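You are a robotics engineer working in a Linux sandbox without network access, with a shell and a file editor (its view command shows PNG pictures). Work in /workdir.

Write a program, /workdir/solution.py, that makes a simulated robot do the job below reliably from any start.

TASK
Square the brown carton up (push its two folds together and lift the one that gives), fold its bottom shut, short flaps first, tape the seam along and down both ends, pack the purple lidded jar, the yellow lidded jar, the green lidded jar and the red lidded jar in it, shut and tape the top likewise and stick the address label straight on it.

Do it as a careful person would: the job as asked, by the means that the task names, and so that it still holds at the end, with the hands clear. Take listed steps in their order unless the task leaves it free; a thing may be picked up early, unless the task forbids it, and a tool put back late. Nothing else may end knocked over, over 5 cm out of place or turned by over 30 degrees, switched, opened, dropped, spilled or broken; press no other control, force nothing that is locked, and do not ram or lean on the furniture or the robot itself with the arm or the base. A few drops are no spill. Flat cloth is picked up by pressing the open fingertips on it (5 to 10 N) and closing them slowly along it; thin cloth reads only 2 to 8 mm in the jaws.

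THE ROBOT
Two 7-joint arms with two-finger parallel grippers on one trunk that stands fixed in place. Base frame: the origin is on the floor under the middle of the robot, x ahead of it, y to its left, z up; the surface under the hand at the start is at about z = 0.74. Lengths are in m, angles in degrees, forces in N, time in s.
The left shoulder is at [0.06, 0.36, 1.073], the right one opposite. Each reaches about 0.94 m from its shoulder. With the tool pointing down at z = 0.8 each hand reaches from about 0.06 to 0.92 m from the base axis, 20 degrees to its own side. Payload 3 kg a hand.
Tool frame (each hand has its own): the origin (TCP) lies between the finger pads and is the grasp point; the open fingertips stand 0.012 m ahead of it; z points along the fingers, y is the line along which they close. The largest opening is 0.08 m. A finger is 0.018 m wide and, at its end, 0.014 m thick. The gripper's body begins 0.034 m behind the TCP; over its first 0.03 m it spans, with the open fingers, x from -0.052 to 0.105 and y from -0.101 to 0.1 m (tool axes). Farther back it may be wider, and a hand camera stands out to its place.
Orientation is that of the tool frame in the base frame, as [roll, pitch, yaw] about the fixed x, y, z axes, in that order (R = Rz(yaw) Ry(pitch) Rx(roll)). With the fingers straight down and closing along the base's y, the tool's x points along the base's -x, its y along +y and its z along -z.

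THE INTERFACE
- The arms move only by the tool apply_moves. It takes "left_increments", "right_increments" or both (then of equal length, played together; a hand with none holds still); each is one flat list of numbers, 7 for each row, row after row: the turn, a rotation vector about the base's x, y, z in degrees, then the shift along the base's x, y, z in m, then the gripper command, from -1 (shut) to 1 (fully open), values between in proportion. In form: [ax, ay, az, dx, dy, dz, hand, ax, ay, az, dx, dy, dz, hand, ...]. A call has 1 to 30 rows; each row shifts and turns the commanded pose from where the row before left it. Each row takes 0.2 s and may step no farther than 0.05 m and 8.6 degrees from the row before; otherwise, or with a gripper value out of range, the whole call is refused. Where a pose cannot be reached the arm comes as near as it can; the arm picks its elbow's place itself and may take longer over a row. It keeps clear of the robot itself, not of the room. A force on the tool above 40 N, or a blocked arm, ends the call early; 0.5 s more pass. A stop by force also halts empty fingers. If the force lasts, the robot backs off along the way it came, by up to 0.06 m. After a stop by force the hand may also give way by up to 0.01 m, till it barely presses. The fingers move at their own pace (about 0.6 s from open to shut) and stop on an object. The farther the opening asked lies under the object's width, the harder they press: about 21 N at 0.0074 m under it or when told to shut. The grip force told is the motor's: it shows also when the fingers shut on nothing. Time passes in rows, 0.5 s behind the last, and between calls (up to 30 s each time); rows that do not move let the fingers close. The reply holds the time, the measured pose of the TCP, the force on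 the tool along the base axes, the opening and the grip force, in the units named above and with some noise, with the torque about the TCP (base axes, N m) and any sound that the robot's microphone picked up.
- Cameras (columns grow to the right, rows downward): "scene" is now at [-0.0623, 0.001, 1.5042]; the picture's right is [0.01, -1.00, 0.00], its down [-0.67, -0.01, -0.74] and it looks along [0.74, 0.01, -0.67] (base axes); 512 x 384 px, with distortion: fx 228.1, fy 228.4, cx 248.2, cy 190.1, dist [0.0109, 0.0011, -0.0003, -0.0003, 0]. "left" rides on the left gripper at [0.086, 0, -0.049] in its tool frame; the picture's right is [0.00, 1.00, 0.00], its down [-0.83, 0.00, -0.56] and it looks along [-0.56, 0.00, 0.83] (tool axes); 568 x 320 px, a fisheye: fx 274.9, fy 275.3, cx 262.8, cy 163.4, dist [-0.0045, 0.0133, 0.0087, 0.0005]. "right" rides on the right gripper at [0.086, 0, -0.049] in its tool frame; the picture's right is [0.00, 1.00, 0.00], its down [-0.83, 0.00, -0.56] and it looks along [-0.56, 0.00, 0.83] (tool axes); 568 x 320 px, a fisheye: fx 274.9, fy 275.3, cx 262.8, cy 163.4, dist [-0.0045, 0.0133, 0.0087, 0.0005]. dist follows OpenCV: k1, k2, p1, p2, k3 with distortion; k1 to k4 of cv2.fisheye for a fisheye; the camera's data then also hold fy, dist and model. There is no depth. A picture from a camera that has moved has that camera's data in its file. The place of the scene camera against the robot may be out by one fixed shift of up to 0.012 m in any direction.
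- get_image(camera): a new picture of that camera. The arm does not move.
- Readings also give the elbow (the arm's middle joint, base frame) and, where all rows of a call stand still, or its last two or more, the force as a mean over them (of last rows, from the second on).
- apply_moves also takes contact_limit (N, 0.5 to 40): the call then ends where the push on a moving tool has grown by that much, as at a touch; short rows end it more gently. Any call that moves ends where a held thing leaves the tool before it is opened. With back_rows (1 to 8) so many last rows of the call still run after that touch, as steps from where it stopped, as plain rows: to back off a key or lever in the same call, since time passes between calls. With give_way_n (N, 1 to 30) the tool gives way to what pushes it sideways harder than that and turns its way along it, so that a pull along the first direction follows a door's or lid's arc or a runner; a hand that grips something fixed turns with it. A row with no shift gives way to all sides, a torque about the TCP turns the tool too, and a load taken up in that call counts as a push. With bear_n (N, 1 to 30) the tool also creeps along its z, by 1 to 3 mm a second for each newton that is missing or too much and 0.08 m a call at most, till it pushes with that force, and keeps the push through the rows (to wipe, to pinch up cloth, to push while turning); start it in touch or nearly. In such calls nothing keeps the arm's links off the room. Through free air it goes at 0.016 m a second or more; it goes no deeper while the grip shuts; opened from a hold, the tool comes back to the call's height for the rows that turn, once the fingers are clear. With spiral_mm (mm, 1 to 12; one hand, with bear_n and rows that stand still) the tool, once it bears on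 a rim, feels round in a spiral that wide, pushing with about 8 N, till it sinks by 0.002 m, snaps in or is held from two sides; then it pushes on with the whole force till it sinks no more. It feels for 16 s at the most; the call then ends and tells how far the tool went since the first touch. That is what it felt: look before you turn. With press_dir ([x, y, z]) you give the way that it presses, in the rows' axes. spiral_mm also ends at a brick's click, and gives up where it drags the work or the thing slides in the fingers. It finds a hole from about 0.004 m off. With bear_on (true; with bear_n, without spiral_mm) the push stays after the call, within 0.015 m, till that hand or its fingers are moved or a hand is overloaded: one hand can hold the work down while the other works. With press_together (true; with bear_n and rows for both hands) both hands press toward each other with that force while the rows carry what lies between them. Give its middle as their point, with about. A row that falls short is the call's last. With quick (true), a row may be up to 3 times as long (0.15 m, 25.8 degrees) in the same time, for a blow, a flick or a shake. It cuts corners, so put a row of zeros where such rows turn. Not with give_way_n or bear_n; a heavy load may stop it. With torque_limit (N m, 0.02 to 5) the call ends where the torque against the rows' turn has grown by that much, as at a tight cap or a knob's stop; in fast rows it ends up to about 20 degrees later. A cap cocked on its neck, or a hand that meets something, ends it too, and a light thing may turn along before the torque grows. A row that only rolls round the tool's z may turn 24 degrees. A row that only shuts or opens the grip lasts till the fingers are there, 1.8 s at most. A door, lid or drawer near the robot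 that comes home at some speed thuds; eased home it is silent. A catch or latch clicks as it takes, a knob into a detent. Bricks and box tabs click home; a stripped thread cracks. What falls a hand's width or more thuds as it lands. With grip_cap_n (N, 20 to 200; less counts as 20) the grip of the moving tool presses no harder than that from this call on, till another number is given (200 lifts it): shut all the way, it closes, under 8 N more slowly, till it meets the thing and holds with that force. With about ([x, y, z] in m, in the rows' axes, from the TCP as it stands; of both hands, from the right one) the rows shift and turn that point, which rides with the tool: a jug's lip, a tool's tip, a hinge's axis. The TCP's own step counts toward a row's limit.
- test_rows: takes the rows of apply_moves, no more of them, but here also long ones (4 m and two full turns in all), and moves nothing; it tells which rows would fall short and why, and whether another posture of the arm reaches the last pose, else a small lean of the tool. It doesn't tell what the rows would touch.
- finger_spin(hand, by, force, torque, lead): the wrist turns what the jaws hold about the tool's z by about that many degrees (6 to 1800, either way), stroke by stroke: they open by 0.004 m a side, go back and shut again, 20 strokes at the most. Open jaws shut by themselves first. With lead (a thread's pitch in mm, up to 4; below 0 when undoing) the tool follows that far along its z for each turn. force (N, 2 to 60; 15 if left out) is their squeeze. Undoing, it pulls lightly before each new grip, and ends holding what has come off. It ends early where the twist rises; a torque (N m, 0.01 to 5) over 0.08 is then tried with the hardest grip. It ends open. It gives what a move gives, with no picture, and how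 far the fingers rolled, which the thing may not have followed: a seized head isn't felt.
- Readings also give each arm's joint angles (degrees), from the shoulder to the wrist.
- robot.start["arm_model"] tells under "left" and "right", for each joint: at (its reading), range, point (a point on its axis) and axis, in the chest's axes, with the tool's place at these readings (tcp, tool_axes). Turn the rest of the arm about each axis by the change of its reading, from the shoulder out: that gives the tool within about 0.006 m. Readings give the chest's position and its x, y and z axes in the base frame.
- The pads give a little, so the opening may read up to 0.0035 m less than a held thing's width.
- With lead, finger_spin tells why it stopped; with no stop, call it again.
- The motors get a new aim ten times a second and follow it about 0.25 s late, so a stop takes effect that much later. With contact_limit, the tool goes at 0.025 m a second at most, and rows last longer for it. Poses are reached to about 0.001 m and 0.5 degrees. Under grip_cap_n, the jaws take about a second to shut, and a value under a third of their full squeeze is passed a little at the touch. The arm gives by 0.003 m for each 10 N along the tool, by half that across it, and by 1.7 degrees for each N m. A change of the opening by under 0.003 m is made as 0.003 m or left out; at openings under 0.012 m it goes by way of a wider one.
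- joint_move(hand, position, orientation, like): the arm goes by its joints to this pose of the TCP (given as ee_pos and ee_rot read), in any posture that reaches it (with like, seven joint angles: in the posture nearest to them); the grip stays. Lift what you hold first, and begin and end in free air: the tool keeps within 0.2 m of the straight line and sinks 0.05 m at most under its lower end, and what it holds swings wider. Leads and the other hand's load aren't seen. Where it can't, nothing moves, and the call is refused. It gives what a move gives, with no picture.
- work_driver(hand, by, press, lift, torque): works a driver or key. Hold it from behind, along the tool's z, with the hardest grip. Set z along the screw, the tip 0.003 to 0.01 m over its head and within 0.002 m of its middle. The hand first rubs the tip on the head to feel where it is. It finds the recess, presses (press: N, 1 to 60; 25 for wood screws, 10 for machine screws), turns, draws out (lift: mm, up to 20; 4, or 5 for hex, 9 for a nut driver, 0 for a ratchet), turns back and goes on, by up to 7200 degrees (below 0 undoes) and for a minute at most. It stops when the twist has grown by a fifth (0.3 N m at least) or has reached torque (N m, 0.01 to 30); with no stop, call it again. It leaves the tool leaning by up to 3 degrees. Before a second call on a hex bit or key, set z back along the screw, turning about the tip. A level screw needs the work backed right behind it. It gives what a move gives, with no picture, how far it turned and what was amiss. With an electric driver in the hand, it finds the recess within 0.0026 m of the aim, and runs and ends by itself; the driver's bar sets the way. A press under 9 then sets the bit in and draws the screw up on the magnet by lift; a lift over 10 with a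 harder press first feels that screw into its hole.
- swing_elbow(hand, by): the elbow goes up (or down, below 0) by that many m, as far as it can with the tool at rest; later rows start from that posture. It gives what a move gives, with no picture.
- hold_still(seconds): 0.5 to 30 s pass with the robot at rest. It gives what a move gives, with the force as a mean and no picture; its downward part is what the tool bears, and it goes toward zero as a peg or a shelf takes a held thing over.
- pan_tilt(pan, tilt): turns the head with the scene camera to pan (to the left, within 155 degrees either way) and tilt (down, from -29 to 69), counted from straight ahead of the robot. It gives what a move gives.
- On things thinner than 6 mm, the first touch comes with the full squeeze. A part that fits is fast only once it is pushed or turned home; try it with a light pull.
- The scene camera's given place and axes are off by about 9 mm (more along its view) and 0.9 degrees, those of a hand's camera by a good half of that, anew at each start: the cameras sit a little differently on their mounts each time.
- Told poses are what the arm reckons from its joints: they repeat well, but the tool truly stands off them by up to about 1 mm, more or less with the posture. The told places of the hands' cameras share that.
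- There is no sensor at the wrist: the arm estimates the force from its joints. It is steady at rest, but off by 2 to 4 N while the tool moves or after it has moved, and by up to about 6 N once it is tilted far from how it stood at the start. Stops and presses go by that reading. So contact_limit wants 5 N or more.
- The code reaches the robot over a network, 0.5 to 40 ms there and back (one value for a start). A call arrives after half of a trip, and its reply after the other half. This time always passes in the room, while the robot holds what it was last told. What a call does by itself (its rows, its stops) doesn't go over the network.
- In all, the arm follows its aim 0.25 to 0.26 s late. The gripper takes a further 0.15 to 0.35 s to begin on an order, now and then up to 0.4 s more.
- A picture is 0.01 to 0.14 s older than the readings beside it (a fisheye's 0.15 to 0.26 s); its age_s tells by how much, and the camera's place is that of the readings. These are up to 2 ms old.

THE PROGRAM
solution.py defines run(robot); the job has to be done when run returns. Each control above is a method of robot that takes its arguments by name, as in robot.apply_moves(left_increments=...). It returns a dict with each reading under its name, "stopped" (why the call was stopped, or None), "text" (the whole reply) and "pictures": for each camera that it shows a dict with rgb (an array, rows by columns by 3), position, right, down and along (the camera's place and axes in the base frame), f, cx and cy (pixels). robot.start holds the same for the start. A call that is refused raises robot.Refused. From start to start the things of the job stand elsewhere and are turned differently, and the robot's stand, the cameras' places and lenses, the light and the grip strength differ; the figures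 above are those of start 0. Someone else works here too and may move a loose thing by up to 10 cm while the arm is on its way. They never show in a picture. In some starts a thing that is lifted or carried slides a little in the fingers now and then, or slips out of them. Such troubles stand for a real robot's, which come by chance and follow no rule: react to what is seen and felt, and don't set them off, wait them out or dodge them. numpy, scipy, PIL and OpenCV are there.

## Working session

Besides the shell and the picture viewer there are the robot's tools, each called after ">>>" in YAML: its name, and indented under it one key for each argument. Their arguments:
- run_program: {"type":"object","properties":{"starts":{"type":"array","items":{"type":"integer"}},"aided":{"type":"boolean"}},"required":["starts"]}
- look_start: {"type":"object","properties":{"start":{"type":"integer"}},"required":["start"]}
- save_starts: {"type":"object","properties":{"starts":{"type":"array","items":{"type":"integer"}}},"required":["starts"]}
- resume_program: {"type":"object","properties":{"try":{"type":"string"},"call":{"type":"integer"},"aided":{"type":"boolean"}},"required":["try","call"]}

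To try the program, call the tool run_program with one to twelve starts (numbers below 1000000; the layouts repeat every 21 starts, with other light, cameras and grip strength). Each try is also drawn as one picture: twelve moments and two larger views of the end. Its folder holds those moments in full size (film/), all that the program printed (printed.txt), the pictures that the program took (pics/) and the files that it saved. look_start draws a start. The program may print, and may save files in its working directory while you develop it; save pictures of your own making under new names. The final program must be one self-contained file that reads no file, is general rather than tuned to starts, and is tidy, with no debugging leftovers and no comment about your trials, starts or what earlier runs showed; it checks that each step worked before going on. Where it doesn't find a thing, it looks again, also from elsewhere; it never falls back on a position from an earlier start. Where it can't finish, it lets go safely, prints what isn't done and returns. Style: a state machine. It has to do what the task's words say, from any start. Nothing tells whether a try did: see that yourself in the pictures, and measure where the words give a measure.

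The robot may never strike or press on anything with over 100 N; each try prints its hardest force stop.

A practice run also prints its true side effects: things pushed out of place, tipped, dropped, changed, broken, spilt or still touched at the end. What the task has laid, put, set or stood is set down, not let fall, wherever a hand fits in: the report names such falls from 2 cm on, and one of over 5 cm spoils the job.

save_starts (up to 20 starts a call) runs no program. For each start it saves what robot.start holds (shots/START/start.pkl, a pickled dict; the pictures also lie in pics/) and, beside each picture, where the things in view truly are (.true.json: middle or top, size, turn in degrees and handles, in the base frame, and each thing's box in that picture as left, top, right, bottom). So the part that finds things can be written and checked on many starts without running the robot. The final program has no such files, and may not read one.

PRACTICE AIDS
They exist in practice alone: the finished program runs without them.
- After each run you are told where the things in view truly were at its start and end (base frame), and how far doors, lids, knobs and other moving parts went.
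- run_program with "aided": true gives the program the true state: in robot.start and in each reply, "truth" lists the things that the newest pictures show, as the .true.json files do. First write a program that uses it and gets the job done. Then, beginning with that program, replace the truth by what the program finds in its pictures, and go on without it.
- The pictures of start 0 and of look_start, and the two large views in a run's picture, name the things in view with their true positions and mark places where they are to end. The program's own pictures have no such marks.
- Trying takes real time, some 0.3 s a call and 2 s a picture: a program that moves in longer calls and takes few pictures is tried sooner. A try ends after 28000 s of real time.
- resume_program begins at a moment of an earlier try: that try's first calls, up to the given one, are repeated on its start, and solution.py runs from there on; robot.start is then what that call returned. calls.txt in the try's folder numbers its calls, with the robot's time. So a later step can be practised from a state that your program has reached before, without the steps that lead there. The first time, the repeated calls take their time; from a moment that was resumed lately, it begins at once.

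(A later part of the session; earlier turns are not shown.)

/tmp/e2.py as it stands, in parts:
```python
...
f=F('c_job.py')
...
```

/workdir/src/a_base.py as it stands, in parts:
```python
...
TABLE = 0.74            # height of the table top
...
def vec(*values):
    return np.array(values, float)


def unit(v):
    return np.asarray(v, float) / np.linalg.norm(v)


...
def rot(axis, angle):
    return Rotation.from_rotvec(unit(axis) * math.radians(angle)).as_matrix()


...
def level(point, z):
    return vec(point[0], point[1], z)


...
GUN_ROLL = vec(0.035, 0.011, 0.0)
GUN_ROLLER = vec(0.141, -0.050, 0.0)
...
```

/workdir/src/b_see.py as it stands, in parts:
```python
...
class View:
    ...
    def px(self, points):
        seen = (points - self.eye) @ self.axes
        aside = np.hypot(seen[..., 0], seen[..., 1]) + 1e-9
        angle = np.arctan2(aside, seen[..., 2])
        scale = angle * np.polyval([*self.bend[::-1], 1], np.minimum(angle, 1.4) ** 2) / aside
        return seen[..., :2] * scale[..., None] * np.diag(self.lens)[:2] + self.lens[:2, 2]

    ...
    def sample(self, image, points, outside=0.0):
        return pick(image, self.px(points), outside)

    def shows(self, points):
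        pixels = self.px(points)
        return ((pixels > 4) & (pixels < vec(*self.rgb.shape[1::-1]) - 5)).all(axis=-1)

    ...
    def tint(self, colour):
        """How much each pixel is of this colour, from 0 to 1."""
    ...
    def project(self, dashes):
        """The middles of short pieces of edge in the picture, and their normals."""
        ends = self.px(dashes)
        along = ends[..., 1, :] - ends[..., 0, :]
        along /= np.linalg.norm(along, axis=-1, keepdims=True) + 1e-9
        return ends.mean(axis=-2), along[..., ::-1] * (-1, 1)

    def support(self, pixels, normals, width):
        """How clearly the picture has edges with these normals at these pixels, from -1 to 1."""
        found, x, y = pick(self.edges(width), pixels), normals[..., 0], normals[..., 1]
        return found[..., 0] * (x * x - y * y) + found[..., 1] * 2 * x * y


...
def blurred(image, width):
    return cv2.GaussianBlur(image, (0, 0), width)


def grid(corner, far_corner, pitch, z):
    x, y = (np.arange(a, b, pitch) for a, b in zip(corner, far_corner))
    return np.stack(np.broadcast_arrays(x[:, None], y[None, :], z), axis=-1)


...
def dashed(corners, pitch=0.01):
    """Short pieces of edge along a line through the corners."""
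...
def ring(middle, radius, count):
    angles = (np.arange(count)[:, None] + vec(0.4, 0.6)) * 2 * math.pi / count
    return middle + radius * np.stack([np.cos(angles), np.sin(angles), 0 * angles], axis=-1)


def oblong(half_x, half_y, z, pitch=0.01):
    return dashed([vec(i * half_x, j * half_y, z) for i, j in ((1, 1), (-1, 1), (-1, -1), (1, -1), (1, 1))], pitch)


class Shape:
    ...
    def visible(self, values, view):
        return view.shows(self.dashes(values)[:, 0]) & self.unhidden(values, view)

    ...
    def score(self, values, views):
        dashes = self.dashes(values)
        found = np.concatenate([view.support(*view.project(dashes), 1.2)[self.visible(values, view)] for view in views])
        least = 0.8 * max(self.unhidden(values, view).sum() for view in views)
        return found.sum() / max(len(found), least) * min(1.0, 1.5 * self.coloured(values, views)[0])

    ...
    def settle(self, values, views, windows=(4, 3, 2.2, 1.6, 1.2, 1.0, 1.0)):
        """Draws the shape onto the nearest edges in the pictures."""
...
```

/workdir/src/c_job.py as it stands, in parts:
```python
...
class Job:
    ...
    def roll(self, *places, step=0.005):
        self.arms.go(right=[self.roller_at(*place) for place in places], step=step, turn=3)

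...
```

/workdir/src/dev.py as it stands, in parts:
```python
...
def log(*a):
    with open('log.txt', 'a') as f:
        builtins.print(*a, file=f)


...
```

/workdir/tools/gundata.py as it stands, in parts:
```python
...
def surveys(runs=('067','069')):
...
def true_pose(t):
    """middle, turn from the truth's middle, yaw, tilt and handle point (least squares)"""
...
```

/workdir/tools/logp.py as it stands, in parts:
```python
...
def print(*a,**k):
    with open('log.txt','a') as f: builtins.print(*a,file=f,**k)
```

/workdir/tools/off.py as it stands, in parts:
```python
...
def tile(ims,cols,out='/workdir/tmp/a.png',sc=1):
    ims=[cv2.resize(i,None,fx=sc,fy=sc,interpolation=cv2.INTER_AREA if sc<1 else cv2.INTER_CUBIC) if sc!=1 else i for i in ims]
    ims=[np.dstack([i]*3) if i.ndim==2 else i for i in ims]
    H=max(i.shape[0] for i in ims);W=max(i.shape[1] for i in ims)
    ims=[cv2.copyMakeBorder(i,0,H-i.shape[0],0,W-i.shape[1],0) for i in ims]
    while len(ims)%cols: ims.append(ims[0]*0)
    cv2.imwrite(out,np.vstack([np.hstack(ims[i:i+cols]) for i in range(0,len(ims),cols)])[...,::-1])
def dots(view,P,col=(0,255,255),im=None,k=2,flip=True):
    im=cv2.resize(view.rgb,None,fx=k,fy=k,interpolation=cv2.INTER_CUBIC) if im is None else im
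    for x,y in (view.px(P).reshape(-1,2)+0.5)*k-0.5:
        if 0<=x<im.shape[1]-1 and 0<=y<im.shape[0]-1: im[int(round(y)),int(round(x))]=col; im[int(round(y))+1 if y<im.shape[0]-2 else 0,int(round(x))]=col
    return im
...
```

```bash
cd /workdir/tools; cat > ../tmp/g2.py <<'E'
from gundata import *
S=surveys(); pickle.dump([{k:v for k,v in c.items()} for c in S],open('/workdir/tmp/gs.pkl','wb')) if 0 else 0
ims=[]
for i in (0,3,5,8,9,11,10,16):
    c=S[i]; m,R,b=true_pose(c['truth'])
    best=sorted(c['views'],key=lambda v:np.linalg.norm(v.eye-m)+(0 if v.shows(m[None])[0] else 9))[:3]
    for v in best:
        x,y=v.px(m); x=int(np.clip(x,110,568-110)); y=int(np.clip(y,90,320-90))
        ims.append(v.rgb[y-90:y+90,x-110:x+110])
tile(ims,6,sc=1.3)
for c in S:
    m,R,b=true_pose(c['truth']); out=[]
    hp=m+np.array([[x,-.017,-.003] for x in (-.14,-.11,-.08)])@R.T
    rp=m+(ring(vec(.035,.011,0.02),.046,12)[:,0])@R.T
    H=[];O=[];T=[]
    for v in c['views']:
        hsv=cv2.cvtColor(blurred(v.rgb.astype(np.float32)/255,1.0),cv2.COLOR_RGB2HSV); hsv[...,0]=(hsv[...,0]+180)%360-180
        if v.shows(hp).all(): H.append(v.sample(hsv,hp))
        if v.shows(rp).all(): O.append(v.sample(hsv,rp))
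        tp=np.array([[.6,-.6,.74],[.9,-.6,.74],[.6,.1,.74],[.9,.05,.74]])
        T.append(v.sample(hsv,tp)[v.shows(tp)])
    print(c['name'],len(H),np.median(np.concatenate(H),0),np.median(np.concatenate(O),0),np.median(np.concatenate(T),0))
E
PYTHONPATH=.:$PYTHONPATH python3 ../tmp/g2.py
```

```text
067s1:574 6 [5.2  0.45 0.93] [28.59  0.38  0.83] [34.68  0.38  0.85]
067s11:180 8 [5.85 0.71 0.55] [36.4   0.58  0.94] [32.21  0.43  0.89]
067s14:448 5 [5.82 0.36 0.8 ] [31.09  0.62  0.82] [29.27  0.45  0.78]
067s14:764 6 [4.57 0.42 0.8 ] [24.67  0.62  0.51] [29.44  0.45  0.77]
067s15:309 8 [7.11 0.73 0.78] [38.15  0.57  0.93] [33.87  0.41  0.84]
067s18:771 8 [5.63 0.56 0.73] [25.58  0.58  0.7 ] [35.23  0.38  0.87]
067s9:517 3 [5.73 0.7  0.49] [34.02  0.49  0.83] [35.28  0.38  0.76]
069s0:299 6 [7.41 0.44 0.61] [36.07  0.59  0.86] [34.7   0.38  0.79]
069s0:458 3 [4.65 0.73 0.76] [30.05  0.7   0.7 ] [34.77  0.38  0.74]
069s1:265 7 [5.03 0.55 0.87] [36.46  0.53  0.69] [34.61  0.4   0.82]
069s11:418 3 [5.31 0.37 0.98] [28.17  0.5   0.62] [33.68  0.39  0.86]
069s14:422 8 [5.59 0.68 0.8 ] [25.72  0.64  0.49] [29.89  0.46  0.79]
069s15:275 5 [10.92  0.34  0.77] [35.17  0.56  0.9 ] [34.02  0.39  0.83]
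069s15:418 5 [10.44  0.36  0.81] [35.76  0.58  0.95] [34.15  0.39  0.87]
069s15:543 6 [22.78  0.5   0.87] [35.23  0.3   0.92] [34.04  0.39  0.87]
069s18:221 7 [5.67 0.69 0.91] [30.76  0.58  0.63] [35.19  0.38  0.84]
069s5:191 5 [5.94 0.74 0.8 ] [30.73  0.43  0.56] [34.11  0.41  0.78]
```

View /workdir/tmp/a.png

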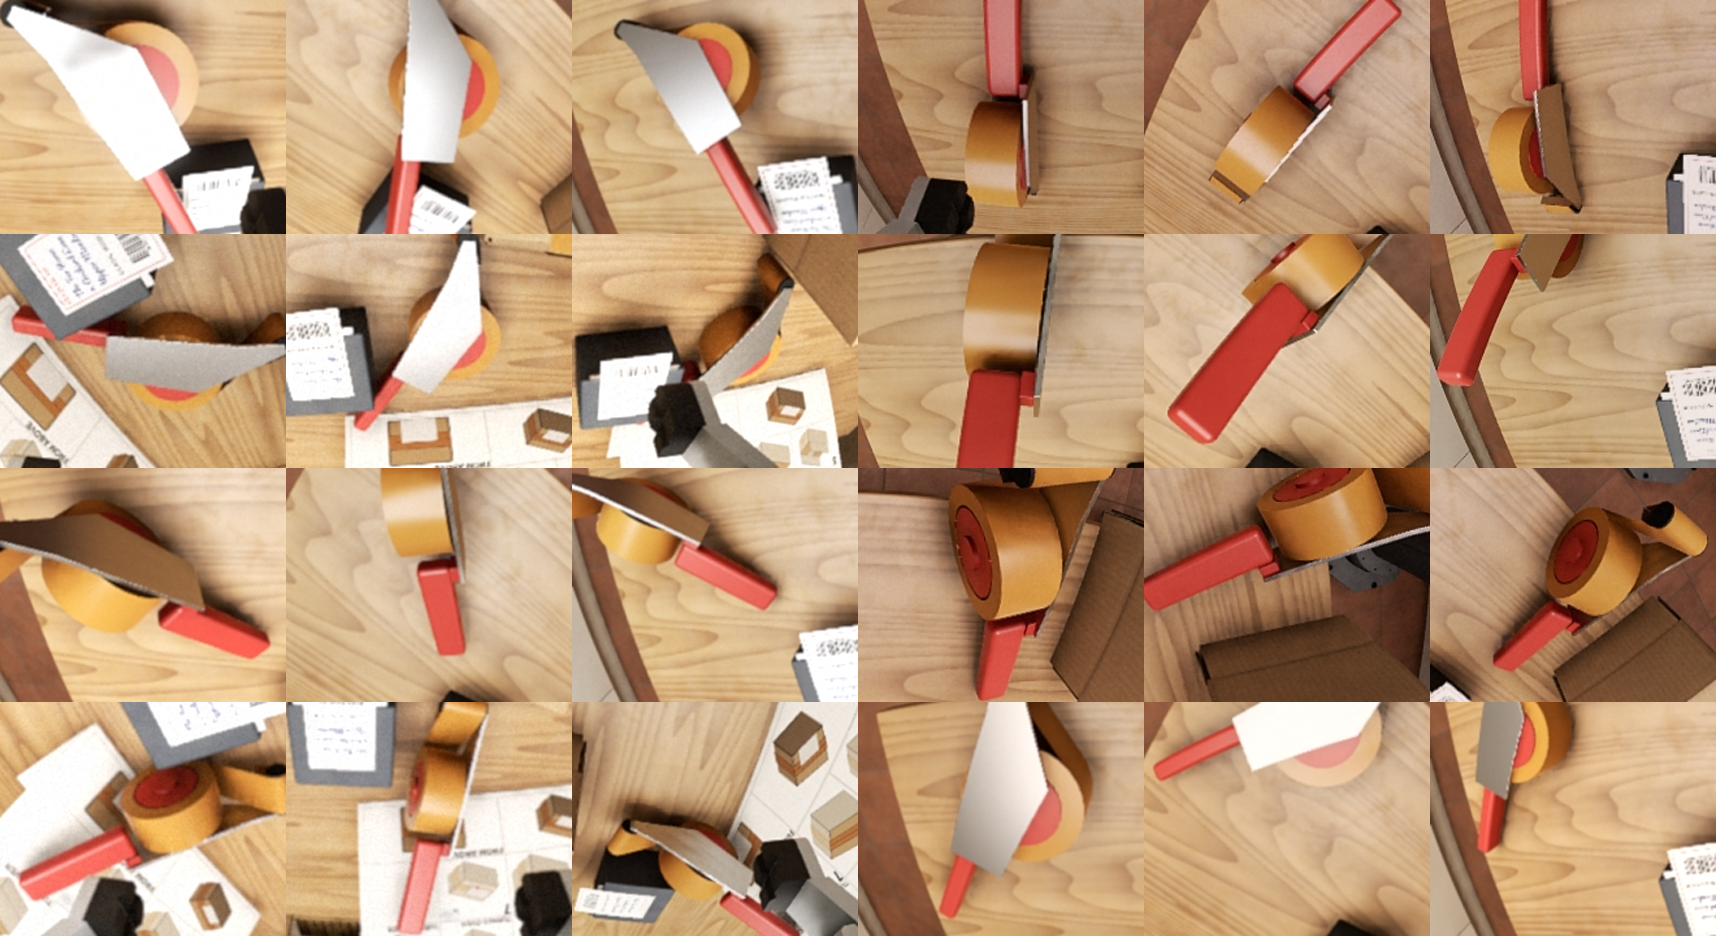

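```bash
cd /workdir/tools; cat > ../tmp/g3.py <<'E'
from gundata import *
S=surveys()
ims=[]
xs=np.arange(-.17,.17,.0005); ys=np.arange(.08,-.08,-.0005)
def plan(c,v,z,side=False):
    m,R,b=true_pose(c['truth'])
    if side: G=np.stack(np.broadcast_arrays(xs[None,:],z,ys[:,None]),-1)
    else: G=np.stack(np.broadcast_arrays(xs[None,:],ys[:,None],z),-1)
    im=v.sample(v.rgb,m+G@R.T).copy()
    for i,x in enumerate(xs):
        if round(x*2000)%100==0: im[::4,i]=(0,0,255)
    for j,y in enumerate(ys):
        if round(y*2000)%100==0: im[j,::4]=(0,0,255)
    return im
def pickv(c,axis,k=2):
    m,R,b=true_pose(c['truth']); P=m+np.array([[-.15,0,0],[.15,-.05,0],[.03,.05,0]])@R.T
    return sorted(c['views'],key=lambda v:-(abs(unit(v.eye-m)@R[:,axis])+v.shows(P).sum()))[:k]
for i in (0,5,16):
    for v in pickv(S[i],2): ims.append(plan(S[i],v,-0.029))
for i in (2,):
    for v in pickv(S[i],2): ims.append(plan(S[i],v,0.026))
for i in (9,15):
    ims.append(plan(S[i],pickv(S[i],1)[0],-0.028,True))
tile(ims,2)
E
PYTHONPATH=.:$PYTHONPATH python3 ../tmp/g3.py
```

```text
(no output)
```

View /workdir/tmp/a.png

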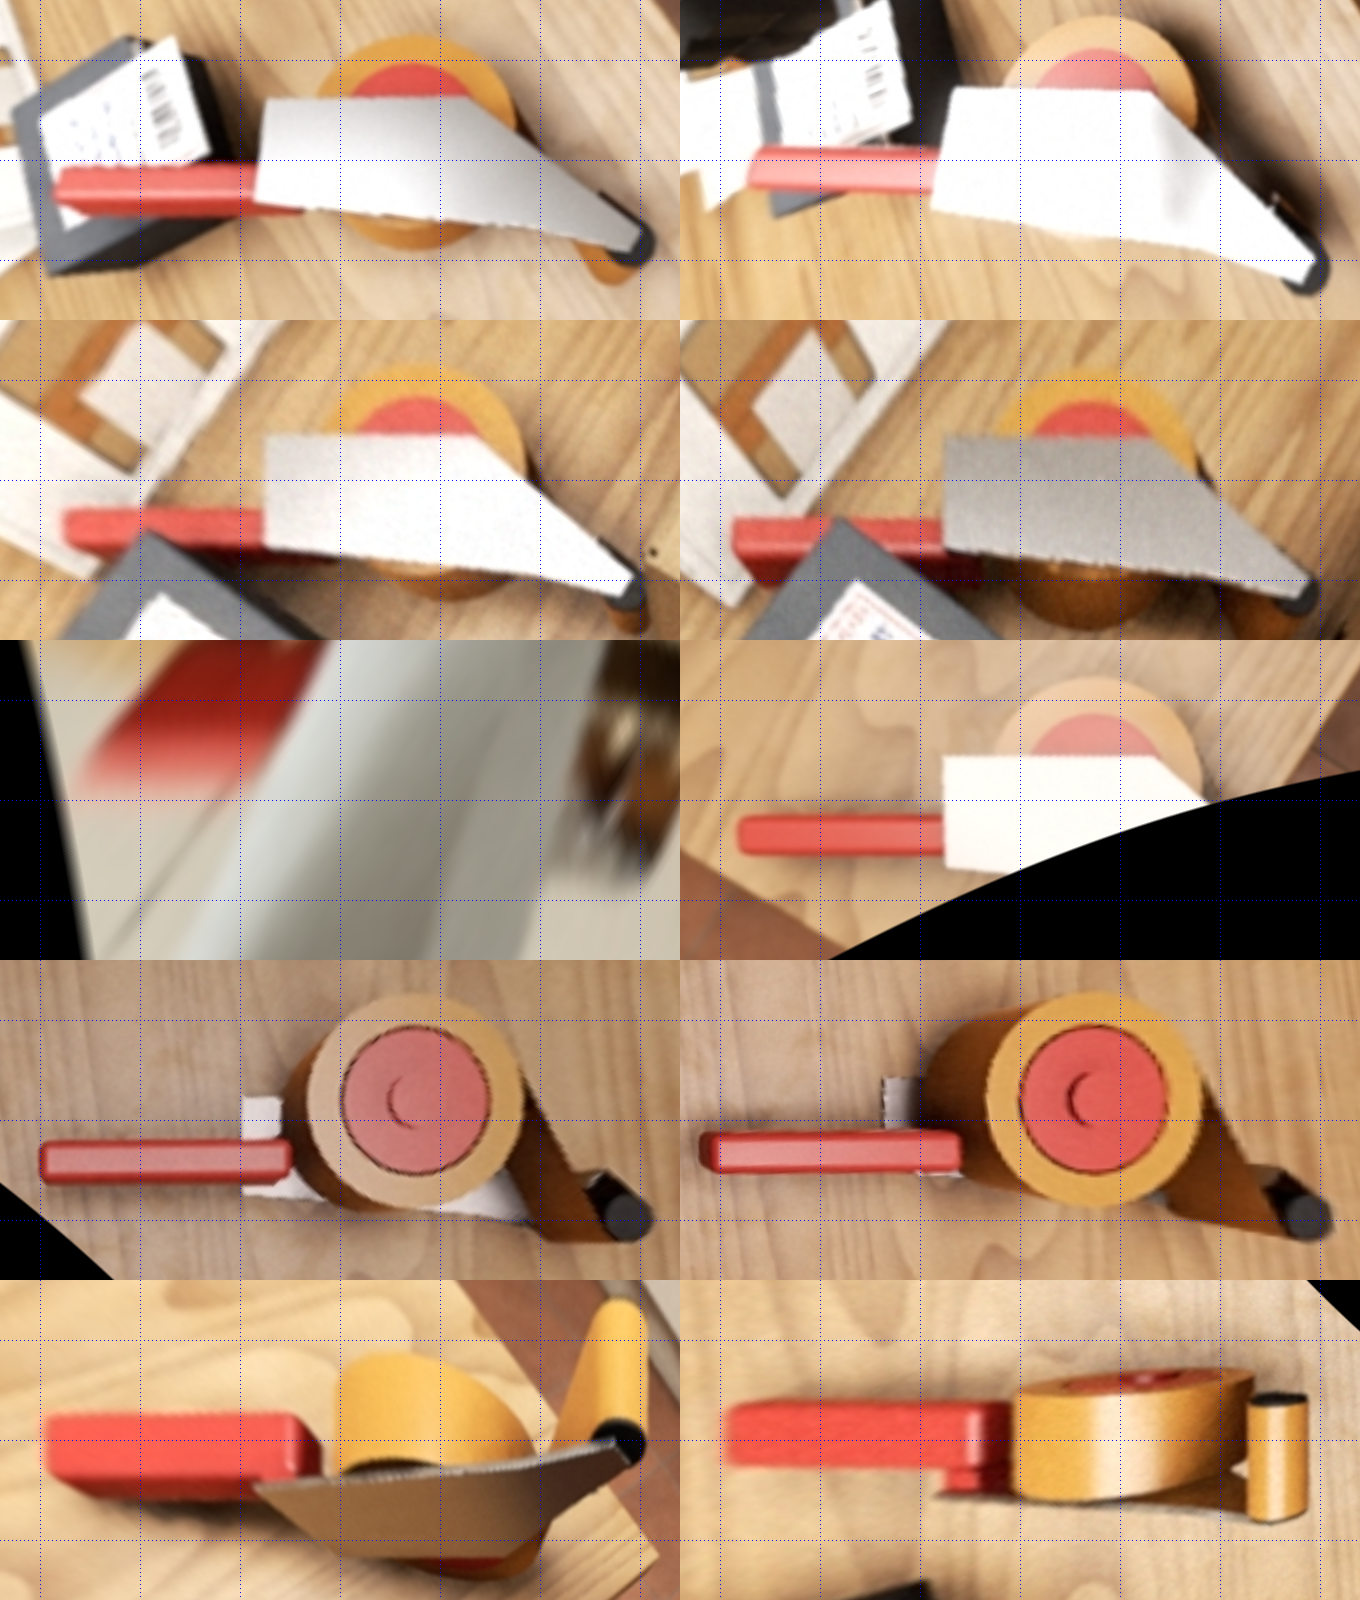

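```bash
cd /workdir/tools; cat > ../tmp/gunshape.py <<'E'
GUN_HANDLE = vec(-0.0925, -0.017, 0.002)
HANDLE_HALF = vec(0.06, 0.011, 0.016)
ROLL_RADIUS = 0.054
PLATE = vec(*[(x, y, -0.028) for x, y in ((-0.039, 0.022), (0.066, 0.022), (0.146, -0.049), (0.141, -0.058),
                                          (0.064, -0.044), (-0.039, -0.034), (-0.039, 0.022))])
class GunShape(Shape):
    """Values: the x, y and yaw of the handle's middle, its height, and the gun's pitch and roll."""
    leeway = (0.02, 0.02, 10, 0.02, 10, 20)

    def __init__(self):
        rims = [ring(level(middle, z), radius, count) for z in (0.026, -0.024) for middle, radius, count in
                ((GUN_ROLL, ROLL_RADIUS, 32), (GUN_ROLL, 0.037, 24), (GUN_ROLLER, 0.0115, 10))]
        handle = [GUN_HANDLE + oblong(*HANDLE_HALF[:2] - 0.001, z, 0.007) for z in (0.015, -0.015)]
        super().__init__(np.concatenate([*rims, *handle, dashed(PLATE)]) - GUN_HANDLE, "red",
                         np.outer(np.linspace(-0.05, 0.05, 6), X))

    def pose(self, values):
        return level(values, values[3]), rot(Z, values[2]) @ rot(Y, values[4]) @ rot(X, values[5])

    def dashes(self, values):
        place, turn = self.pose(values)
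        return self.outline @ turn.T + place

    def coloured(self, values, views, shifts=np.zeros((1, 3))):
        place, turn = self.pose(values)
        return redness(self.spots @ turn.T + place + shifts[:, None], views).mean(axis=1)

    def unhidden(self, values, view):
        place, turn = self.pose(values)
        points = self.outline.mean(axis=1) + GUN_HANDLE
        sight = unit((view.eye - place) @ turn)
        way = points[:, None] + np.arange(0.004, 0.12, 0.003)[:, None] * sight
        in_roll = (np.linalg.norm((way - GUN_ROLL)[..., :2], axis=2) < ROLL_RADIUS - 0.001) & (np.abs(way[..., 2] - 0.001) < 0.0245)
        in_handle = (np.abs(way - GUN_HANDLE) < HANDLE_HALF - 0.0015).all(axis=2)
        inward = np.cross(np.diff(PLATE, axis=0), Z)
        in_plate = (way @ inward.T > (PLATE[1:] * inward).sum(axis=1)).all(axis=2) & (np.abs(way[..., 2] + 0.027) < 0.0016)
        return ~(in_roll | in_handle | in_plate).any(axis=1)

def redness(points, views):
    seen = [view.sample(view.tint("red"), points, np.nan) for view in views]
    return np.nansum(seen, axis=0) / np.maximum(np.isfinite(seen).sum(axis=0), min(2, len(views)))

def values_of(m,R):
    y,p,r=Rotation.from_matrix(R).as_euler('ZYX',degrees=True); h=m+R@GUN_HANDLE
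    return vec(h[0],h[1],y,h[2],p,r)
E
cat > ../tmp/g4.py <<'E'
from gundata import *
exec(open('/workdir/tmp/gunshape.py').read())
S=surveys(); G=GunShape(); ims=[]
for c in S:
    m,R,b=true_pose(c['truth']); v0=values_of(m,R); t=time.time()
    v=G.settle(v0,c['views']); 
    print(c['name'],np.round((v-v0)*[1000,1000,1,1000,1,1],1),'score %.2f -> %.2f red %.2f'%(G.score(v0,c['views']),G.score(v,c['views']),G.coloured(v,c['views'])[0]),'%.1fs'%(time.time()-t), np.round(v[3:],3))
    w=sorted(c['views'],key=lambda w:-G.visible(v,w).sum()+100*np.linalg.norm(w.eye-m))[0]
    im=dots(w,G.dashes(v).mean(1)[G.visible(v,w)],(0,0,255)); x,y=w.px(m)*2; x=int(np.clip(x,200,1136-200)); y=int(np.clip(y,170,640-170)); ims.append(im[y-170:y+170,x-200:x+200])
tile([ims[i] for i in (0,2,3,5,8,9,10,11)],4)
E
PYTHONPATH=.:$PYTHONPATH python3 ../tmp/g4.py
```

```text
067s1:574 [-0.3 -1.4  0.1  1.4 -3.8 24.7] score 0.21 -> 0.50 red 0.94 0.7s [  0.83  18.93 196.76]
067s11:180 [ 0.3 -0.5 -0.5 -1.5  0.   1. ] score 0.45 -> 0.48 red 0.73 0.6s [0.77 0.02 0.98]
067s14:448 [ 3.  -1.2  0.2 -2.7 -0.5  0.3] score 0.39 -> 0.45 red 0.70 0.5s [ 0.77 -0.49  0.31]
067s14:764 [ 2.5 -0.5 -0.8  3.9 -0.6 -3. ] score 0.22 -> 0.27 red 0.71 0.5s [  0.76 -27.99 -93.25]
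067s15:309 [-0.8 -0.2  0.1 -3.3 -0.4  0.9] score 0.43 -> 0.52 red 0.78 0.5s [ 0.77 -0.42  0.93]
067s18:771 [-0.7 -0.2 -0.   1.6  1.   1.1] score 0.33 -> 0.36 red 0.50 0.5s [  0.77  -0.11 180.85]
067s9:517 [ 2.4 -2.5  0.4 -3.4 -0.6  0.6] score 0.43 -> 0.49 red 0.86 0.6s [ 0.77 -0.58  0.65]
069s0:299 [ 2.1  0.5  0.  -2.2 -0.1  0.6] score 0.40 -> 0.44 red 0.66 0.5s [ 0.77 -0.12  0.65]
069s0:458 [ 7.2 -0.9 -3.1 -5.8 -0.8 -5.5] score 0.13 -> 0.22 red 0.83 0.5s [ 0.9  68.05 84.63]
069s1:265 [-1.3  0.7  0.4 -1.3 -0.7  2.6] score 0.36 -> 0.45 red 0.76 0.5s [  0.77 -21.31 -87.43]
069s11:418 [ 0.6  0.2  0.5 -2.   2.7  0.7] score 0.14 -> 0.20 red 0.77 0.5s [ 0.88 56.   90.2 ]
069s14:422 [-0.   1.2 -0.1 -1.8 -0.7  0.2] score 0.25 -> 0.27 red 0.56 0.5s [  0.77 -21.26 -89.98]
069s15:275 [ 2.7  0.7 -0.6 -4.4 -0.5  0.9] score 0.33 -> 0.40 red 0.57 0.5s [ 0.77 -0.52  0.88]
069s15:418 [ 2.6  0.5  0.1 -3.3 -0.1  0.9] score 0.36 -> 0.44 red 0.62 0.5s [ 0.77 -0.09  0.9 ]
069s15:543 [ 0.8  0.7 -0.2 -1.   0.6  1.1] score 0.23 -> 0.24 red 0.48 0.5s [0.77 0.55 1.14]
069s18:221 [-0.8  1.1  0.1 -0.6 -0.5  0.3] score 0.39 -> 0.42 red 0.76 0.5s [  0.77 -21.12 -89.86]
069s5:191 [-0.2  1.3 -0.1  1.9  1.5 -3.1] score 0.39 -> 0.42 red 0.72 0.5s [   0.76   -2.36 -182.03]
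```

View /workdir/tmp/a.png

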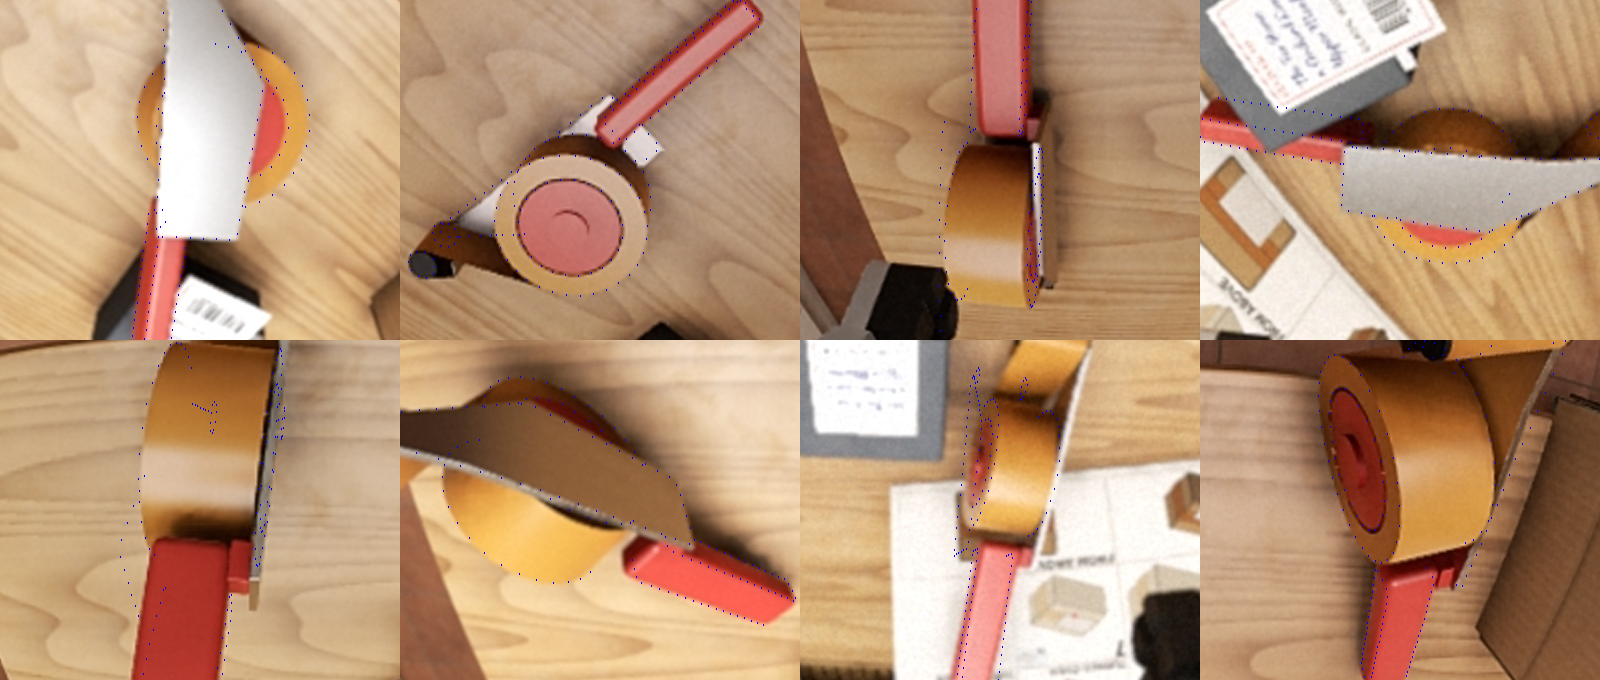

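```bash
cd /workdir/tools; cat >> ../tmp/gunshape.py <<'E'

def red_bars(views, count=2):
    """The middles and the directions of the likeliest places for the handle."""
    points = np.concatenate([grid((0.45, -0.72), (1.1, 0.3), 0.008, z) for z in np.arange(0.75, 0.96, 0.008)])
    red = redness(points, views)
    points = points.reshape(-1, 3)[np.argsort(-red.ravel())[:1500]]
    a, b = points[np.argwhere(np.abs(np.linalg.norm(points[:, None] - points, axis=2) - 0.1) < 0.002).T]
    merit = redness(np.linspace(a, b, 8, axis=1)[::1+len(a)//30000], views).mean(axis=1)
    a,b=a[::1+len(a)//30000],b[::1+len(a)//30000]
    k = merit.argmax()
    return (a[k] + b[k]) / 2, unit(b[k] - a[k]), merit[k]

def locate(G, views):
    middle, along, merit = red_bars(views)
    found = []
    for way in (along, -along):
        for roll in range(-180, 180, 30):
            start = vec(*middle[:2], math.degrees(math.atan2(way[1], way[0])), middle[2], -math.degrees(math.asin(way[2])), roll)
            values = G.settle(start, views, (6, 5, 4, 3))
            values = G.settle(values, views)
            found.append((G.score(values, views), values))
    found.sort(key=lambda p:-p[0])
    return found, middle, along, merit
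E
cat > ../tmp/g5.py <<'E'
from gundata import *
exec(open('/workdir/tmp/gunshape.py').read())
S=surveys(); G=GunShape(); ims=[]
for c in S:
    m,R,b=true_pose(c['truth']); v0=values_of(m,R); t=time.time()
    views=c['views']
    found,mid,al,merit=locate(G,views); s,v=found[0]; p,Rv=G.pose(v)
    other=[f for f in found if np.degrees(Rotation.from_matrix(G.pose(f[1])[1]@Rv.T).magnitude())>20]
    print(c['name'],'bar',np.round((mid-c['truth']['handles'][0])*1000),round(math.degrees(math.acos(abs(al@R[:,0])))),round(merit,2),'| h',np.round((p-c['truth']['handles'][0])*1000,1),'c',np.round((p-Rv@GUN_HANDLE-m)*1000),np.round(v[[2,4,5]]),'score %.2f n %d other %.2f'%(s,len(found)-len(other),other[0][0]),'%.1fs'%(time.time()-t))
E
PYTHONPATH=.:$PYTHONPATH python3 ../tmp/g5.py
```

```text
067s1:574 bar [-2.  9.  6.] 14 0.99 | h [-0.7 -1.3 -0.9] c [ 0. -1.  0.] [-150.   19. -163.] score 0.49 n 2 other 0.26 9.3s
067s11:180 bar [ -12. -132.   21.] 57 0.88 | h [   6.5 -140.    22.1] c [ 78. -12. -43.] [16. 46. 13.] score 0.26 n 2 other 0.22 9.3s
067s14:448 bar [139.   5.  29.] 54 0.87 | h [153.7  19.6  21.6] c [-3. 59. 78.] [132. -35.  22.] score 0.11 n 1 other 0.11 8.8s
067s14:764 bar [3. 3. 8.] 22 0.87 | h [ 4.2 -1.5 -2.2] c [ 2.  1. -1.] [-4. -8. 90.] score 0.45 n 3 other 0.28 8.7s
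067s15:309 bar [ -30. -128.   21.] 49 0.86 | h [ -25.7 -140.6   31.2] c [ 66. -33. -35.] [  28.   43. -158.] score 0.23 n 1 other 0.19 9.2s
067s18:771 bar [-74. 426.  31.] 75 0.73 | h [-65.9 429.4  27.2] c [-39. 317.  92.] [-143.  -52.  -31.] score 0.09 n 1 other 0.08 8.8s
067s9:517 bar [-1.  0.  5.] 5 0.92 | h [ 3.3 -1.1 -1.7] c [ 2. -2. -2.] [13. -1.  1.] score 0.49 n 2 other 0.33 9.1s
069s0:299 bar [124.  45.  29.] 69 0.84 | h [127.8  73.6  35.5] c [ 96. -22.  -5.] [-59.  27.  11.] score 0.20 n 2 other 0.18 8.8s
069s0:458 bar [ 3.  0. 10.] 41 0.99 | h [-1.   2.  -1.5] c [-0.  2. -1.] [173.  48. -89.] score 0.37 n 2 other 0.23 7.5s
069s1:265 bar [10. -2. -2.] 12 0.78 | h [-0.4 -1.3 -1. ] c [-0. -0. -0.] [-135.  -21.  -87.] score 0.45 n 2 other 0.25 8.8s
069s11:418 bar [21.  2. -4.] 19 0.86 | h [-1.2  1.4 -2. ] c [-0.  3. -1.] [168.  32. -90.] score 0.43 n 3 other 0.39 8.3s
069s14:422 bar [147. 449.  26.] 36 0.71 | h [149.9 444.6  39.6] c [190. 425.  87.] [-148.  -51.  -31.] score 0.11 n 1 other 0.10 8.5s
069s15:275 bar [138.  -3.  17.] 41 0.75 | h [125.4 -15.   17.1] c [-40.  38.  51.] [132. -24.  -8.] score 0.18 n 1 other 0.15 8.2s
069s15:418 bar [144.   1.  21.] 54 0.82 | h [160.9   2.8  11.5] c [102. -79. -28.] [-54.  30. 161.] score 0.14 n 2 other 0.13 8.4s
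069s15:543 bar [297. 523.  29.] 73 0.65 | h [307.3 521.8  32.6] c [241. 563.  99.] [-143.  -51.  -24.] score 0.10 n 2 other 0.08 8.0s
069s18:221 bar [5. 3. 6.] 11 0.91 | h [-3.6 -1.9  0.3] c [ 1.  2. 12.] [163. -22. -17.] score 0.22 n 2 other 0.20 8.6s
069s5:191 bar [ 18. -14.   1.] 13 0.94 | h [-1.1  2.7 -0.1] c [-0.  1.  0.] [ 147.   -2. -182.] score 0.42 n 2 other 0.22 8.1s
```

```bash
cd /workdir/tools; python3 - <<'E'
s=open('/workdir/tmp/gunshape.py').read()
s=s[:s.index('def red_bars')]
s+='''
def red_bars(views, count=3):
    """The likeliest places for the handle: its middle, its yaw and its pitch."""
    corner, pitch = vec(0.45, -0.72, TABLE + 0.01), 0.008
    points = np.concatenate([grid(corner[:2], (1.1, 0.3), pitch, z) for z in np.arange(corner[2], 0.96, pitch)])
    red = np.log(0.1 + redness(points, views))
    volume = red.reshape(-1, round(0.65 / pitch + 0.5), red.shape[1]).transpose(1, 2, 0)
    middles = points[red > math.log(0.5)]
    slants = [(yaw, tilt) for yaw in range(0, 180, 10) for tilt in range(-60, 61, 10)]
    merits = np.array([map_coordinates(volume, ((middles[:, None] + np.outer(np.linspace(-0.054, 0.054, 10), rot(Z, yaw) @ rot(Y, tilt) @ X)
                                                 - corner) / pitch).T, order=1, cval=-2.3).mean(axis=0) for yaw, tilt in slants])
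    out = []
    for _ in range(count):
        j, k = np.unravel_index(merits.argmax(), merits.shape)
        out.append((middles[k], *slants[j], np.exp(merits[j, k]) - 0.1))
        merits[:, np.linalg.norm(middles - middles[k], axis=1) < 0.04] = -9
    return out
'''
open('/workdir/tmp/gunshape.py','w').write('from scipy.ndimage import map_coordinates\n'+s)
E
cat > ../tmp/g6.py <<'E'
from gundata import *
exec(open('/workdir/tmp/gunshape.py').read())
S=surveys(); G=GunShape(); ims=[]
for c in S:
  for views in ([v for v,k in zip(c['views'],c['cams']) if k=='right'],c['views']):
    m,R,b=true_pose(c['truth']); t=time.time(); h=vec(*c['truth']['handles'][0]); ax=unit(m-h-0*R[:,1])
    B=red_bars(views)
    print(c['name'] if len(views)==4 else ' '*10,' | '.join('%s %d %d %.2f'%(np.round((p-h)*1000).astype(int),(y-c['truth']['yaw']+90)%180-90,ti,me) for p,y,ti,me in B),'%.1fs'%(time.time()-t))
E
PYTHONPATH=.:$PYTHONPATH python3 ../tmp/g6.py
```

```text
067s1:574 [ 2  1 -2] -10 10 0.98 | [ 42  17 -10] -30 60 0.88 | [ 18   1 -42] -10 40 0.83 0.5s
           [ 2  1 -2] -10 0 0.95 | [-22 -31 -10] 40 -30 0.71 | [ 42 -15 -10] 60 -30 0.65 0.6s
067s11:180 [  -4 -132   21] -23 30 0.99 | [ -28 -156   45] -33 30 0.90 | [  20 -100    5] -13 20 0.78 0.5s
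           [  -4 -132   21] -43 30 0.81 | [-4 -4  5] -3 10 0.74 | [ -36 -124   53] 57 -40 0.73 0.5s
067s14:448 [ 3  1 13] 8 0 1.00 | [139   9  21] -12 -40 1.00 | [ 27   1 -19] 8 0 0.95 1.6s
           [11  1 13] 8 0 0.85 | [139   9  29] -52 -30 0.81 | [147 -23   5] -62 -20 0.68 0.7s
067s14:764 [ 3 -5 -8] 4 0 1.00 | [ 3 11 32] 4 -10 1.00 | [43  3 16] -6 -20 0.85 1.5s
           [ 3 -5  0] 4 0 0.84 | [195 707  40] 34 60 0.67 | [171 707  72] 4 60 0.62 0.6s
067s15:309 [ -38 -120   21] -13 30 0.94 | [ -62 -144   45] -3 30 0.86 | [ -6 -96   5] 7 20 0.81 0.5s
           [ -30 -128   21] -43 30 0.79 | [2 0 5] -3 10 0.79 | [-22 -88   5] 7 20 0.70 0.5s
067s18:771 [-82 418  39] -89 20 0.73 | [-58 458  23] -79 30 0.68 | [-98 378  55] -89 30 0.67 0.3s
           [-82 426  39] 51 60 0.68 | [14 -6  7] 1 -10 0.61 | [-106  426   71] 31 60 0.59 0.3s
067s9:517 [111  56  29] -53 -60 0.97 | [23  8  5] -3 20 0.92 | [87 64 61] 7 60 0.80 0.6s
           [-1  0  5] 7 0 0.90 | [119  48  21] -73 -30 0.77 | [-25 -32 -11] 37 0 0.74 0.7s
069s0:299 [124  49  21] -29 -40 0.97 | [ 4  1 -3] -9 10 0.96 | [100  57  53] -9 50 0.85 0.5s
           [124  41  21] -59 -30 0.79 | [116  81  45] -79 -20 0.67 | [4 1 5] -9 0 0.66 0.5s
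069s0:458 [-5  8 -6] 8 -50 1.00 | [-13   0 -46] 8 -60 0.86 | [-5  8 34] 8 10 0.83 0.7s
           [-5  8  2] 8 -60 0.94 | [-13   0 -38] 8 -60 0.73 | [-5  8 42] 8 0 0.71 0.5s
069s1:265 [-2 -2  2] -5 20 1.00 | [-26 -10  34] -5 30 0.92 | [-2 30 26] -45 50 0.80 0.5s
           [  6 -10  -6] 5 10 0.76 | [-18  -2  26] -5 30 0.70 | [ 6 30 18] -45 40 0.64 0.4s
069s11:418 [21  2  0] 13 0 1.00 | [-19  -6   0] 13 0 1.00 | [ 13 -14  40] 23 20 0.94 0.8s
           [13  2  0] 3 20 0.83 | [-27  10  -8] -7 10 0.73 | [ 13 -14  40] 23 20 0.72 0.5s
069s14:422 [-5 -7 10] 3 30 1.00 | [-117  -63   26] 43 60 0.92 | [-45  -7  26] 13 50 0.89 1.2s
           [147 449  26] 13 60 0.67 | [123 449  58] -17 60 0.61 | [-5 -7 10] 3 20 0.59 0.5s
069s15:275 [122   5  29] -19 -60 0.88 | [ 10  -3 -11] 1 0 0.87 | [-14   5  21] 1 -40 0.77 0.5s
           [130  -3  21] -49 -30 0.72 | [226 685  29] 41 50 0.62 | [ 10  -3 -11] 1 0 0.60 0.4s
069s15:418 [120  13  29] -12 -60 0.89 | [  8  -3 -11] -2 0 0.88 | [-24   5  13] -2 -30 0.75 0.4s
           [136   5  21] -42 -30 0.77 | [ 16  -3 -11] -2 0 0.64 | [120  45  45] -72 -20 0.63 0.4s
069s15:543 [-7 11 -3] -4 10 0.94 | [ -7 -21  21] -4 20 0.85 | [  25 -117   29] -34 60 0.74 0.5s
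           [297 523  29] -64 50 0.61 | [  1 -21  21] -4 -30 0.57 | [273 523  61] -74 60 0.56 0.4s
069s18:221 [-7 -1 10] -6 -30 0.97 | [-39   7  34] -6 -40 0.90 | [-71  15  58] 4 50 0.75 0.3s
           [-7 -1 10] -16 -30 0.84 | [-31  31  26] -66 -30 0.65 | [ 25 655  34] 24 60 0.64 0.4s
069s5:191 [14 -6 13] -7 -20 0.94 | [-18  18  37] -7 -60 0.79 | [-74 106  37] 3 -60 0.68 0.3s
           [14 -6  5] -7 -10 0.88 | [ 38 -38 -11] -27 0 0.65 | [110 810  45] 53 60 0.65 0.4s
```

```bash
cd /workdir/tools; python3 - <<'E'
s=open('/workdir/tmp/gunshape.py').read()
s=s[s.index('GUN_HANDLE ='):s.index('def red_bars')]
s=s.replace('-0.017, 0.002)','-0.017, 0.0)').replace('for z in (0.026, -0.024)','for z in (0.024, -0.026)').replace('np.abs(way[..., 2] - 0.001)','np.abs(way[..., 2] + 0.001)').replace('way[..., 2] + 0.027','way[..., 2] + 0.028')
s+='''
def locate(self, views, top=6):
    """Tries every way for the gun to rest on the table, wherever there is red for its handle."""
    trials = []
    for pitch, roll in itertools.product(range(-24, 57, 8), range(0, 360, 90)):
        z = TABLE - self.dashes(vec(0, 0, 0, 0, pitch, roll))[..., 2].min()
        spots = grid((0.45, -0.72), (1.1, 0.15), 0.008, z)
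        shifts = spots[redness(spots, views) > 0.5] * (1, 1, 0)
        for yaw in range(0, 360, 8) if len(shifts) else ():
            values = vec(0, 0, yaw, z, pitch, roll)
            colour = self.coloured(values, views, shifts)
            best = np.argsort(-colour)[:12]
            if colour[best[0]] > 0.55:
                middle = values + vec(*shifts[best[0], :2], 0, 0, 0, 0)
                dashes = self.dashes(values)[::2] + shifts[best, None, None]
                total = sum(view.support(*view.project(dashes[:, self.unhidden(middle, view)[::2]]), 4.0).sum(axis=1) for view in views) * colour[best]
                trials.append((total.max(), values + vec(*shifts[best[total.argmax()], :2], 0, 0, 0, 0)))
    trials.sort(key=lambda p: -p[0])
    found = []
    for t, start in trials[:top]:
        values = self.settle(self.settle(start, views, (6, 5, 4, 3)), views)
        found.append((self.score(values, views), values, t))
    return found, len(trials)
'''
open('/workdir/tmp/gunshape.py','w').write(s)
E
cat > ../tmp/g5.py <<'E'
from gundata import *
exec(open('/workdir/tmp/gunshape.py').read())
S=surveys(); G=GunShape(); ims=[]
for c in S[int(sys.argv[1])::2]:
    m,R,b=true_pose(c['truth']); v0=values_of(m,R); t=time.time()
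    views=[v for v,k in zip(c['views'],c['cams']) if k=='right']
    found,n=locate(G,views,10)
    if not found: print(c['name'],'none'); continue
    k=int(np.argmax([f[0] for f in found])); s,v,_=found[k]; p,Rv=G.pose(v)
    same=[np.degrees(Rotation.from_matrix(G.pose(f[1])[1]@Rv.T).magnitude())<20 for f in found]
    print(c['name'],'h',np.round((p-c['truth']['handles'][0])*1000,1),'c',np.round((p-Rv@GUN_HANDLE-m)*1000),np.round(v[[2,4,5]]),'score %.2f'%s,''.join('x' if a else '.' for a in same),'other %.2f'%max([f[0] for f,a in zip(found,same) if not a]+[0]),n,'%.1fs'%(time.time()-t),flush=True)
E
export PYTHONPATH=.:$PYTHONPATH OMP_NUM_THREADS=1; python3 ../tmp/g5.py 0 > ../tmp/o0 & python3 ../tmp/g5.py 1 > ../tmp/o1; wait; sort ../tmp/o0 ../tmp/o1
```

```text
067s11:180 h [  5.9 -79.3  -0.2] c [-49. -40.  37.] [208. -24.  -1.] score 0.13 xx......x. other 0.10 563 7.2s
067s14:448 h [ 3.8 -0.3 -1.2] c [ 3. -1.  1.] [-8. -1.  1.] score 0.61 xxxxxxxxxx other 0.00 1150 11.1s
067s14:764 h [3.  0.1 0.1] c [ 1. -0.  0.] [356.  -7.  91.] score 0.53 xxx....... other 0.36 630 7.7s
067s15:309 h [-0.7 -1.  -0. ] c [-0. -0.  0.] [243.  -0.   1.] score 0.42 xxxx.x.... other 0.19 607 8.2s
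067s18:771 h [-1.4  0.5  0.1] c [-1. -0. -2.] [149.  -0. 182.] score 0.32 xx...x.... other 0.14 75 3.0s
067s1:574 h [-0.8 -1.3  0.1] c [ 1. -1. -1.] [210.  19. 198.] score 0.55 x.xx.x..xx other 0.24 368 4.7s
067s9:517 h [ 2.4 -0.4 -0. ] c [ 2. -2.  1.] [13. -0.  1.] score 0.59 xxxxxxxxxx other 0.00 953 10.0s
069s0:299 h [1.6 2.4 0.5] c [1. 1. 1.] [ 9. -0.  0.] score 0.60 xxxxxxxxxx other 0.00 895 9.9s
069s0:458 h [-0.7  2.1 -1.6] c [-0.  0. -1.] [174.  48. 271.] score 0.49 xxxxxxxx.x other 0.44 1003 9.8s
069s11:418 h [-1.4  1.5 -2.2] c [-0.  1. -2.] [168.  33. 270.] score 0.43 xxxxxxxxxx other 0.00 750 8.1s
069s14:422 h [-0.7 -0.3 -2.3] c [ 1. -0. -2.] [197. -21. 270.] score 0.56 xxxx...... other 0.35 1020 10.5s
069s15:275 h [ 2.8  1.  -1.9] c [ 2. -0. -0.] [348.  -1.   1.] score 0.61 xxxxxxxxxx other 0.00 735 7.6s
069s15:418 h [2.3 2.  0.2] c [1. 1. 1.] [-8. -0.  1.] score 0.61 xxxxxxxxxx other 0.00 729 7.2s
069s15:543 h [ 0.4 -0.2  1.6] c [0. 1. 1.] [274.   1.   1.] score 0.63 xxxxxxxxxx other 0.00 568 6.2s
069s18:221 h [-1.8 -0.1 -0.8] c [-1. -1. -0.] [176. -21. 270.] score 0.46 xx........ other 0.25 380 4.7s
069s1:265 h [-0.8 -0.6  0.3] c [ 1. -0.  1.] [225. -21. 274.] score 0.56 xxxxx.x... other 0.29 501 6.4s
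069s5:191 h [-1.5  3.3  2.5] c [-1.  2.  1.] [147.  -2. 178.] score 0.55 .xx.x..... other 0.24 248 4.1s
```

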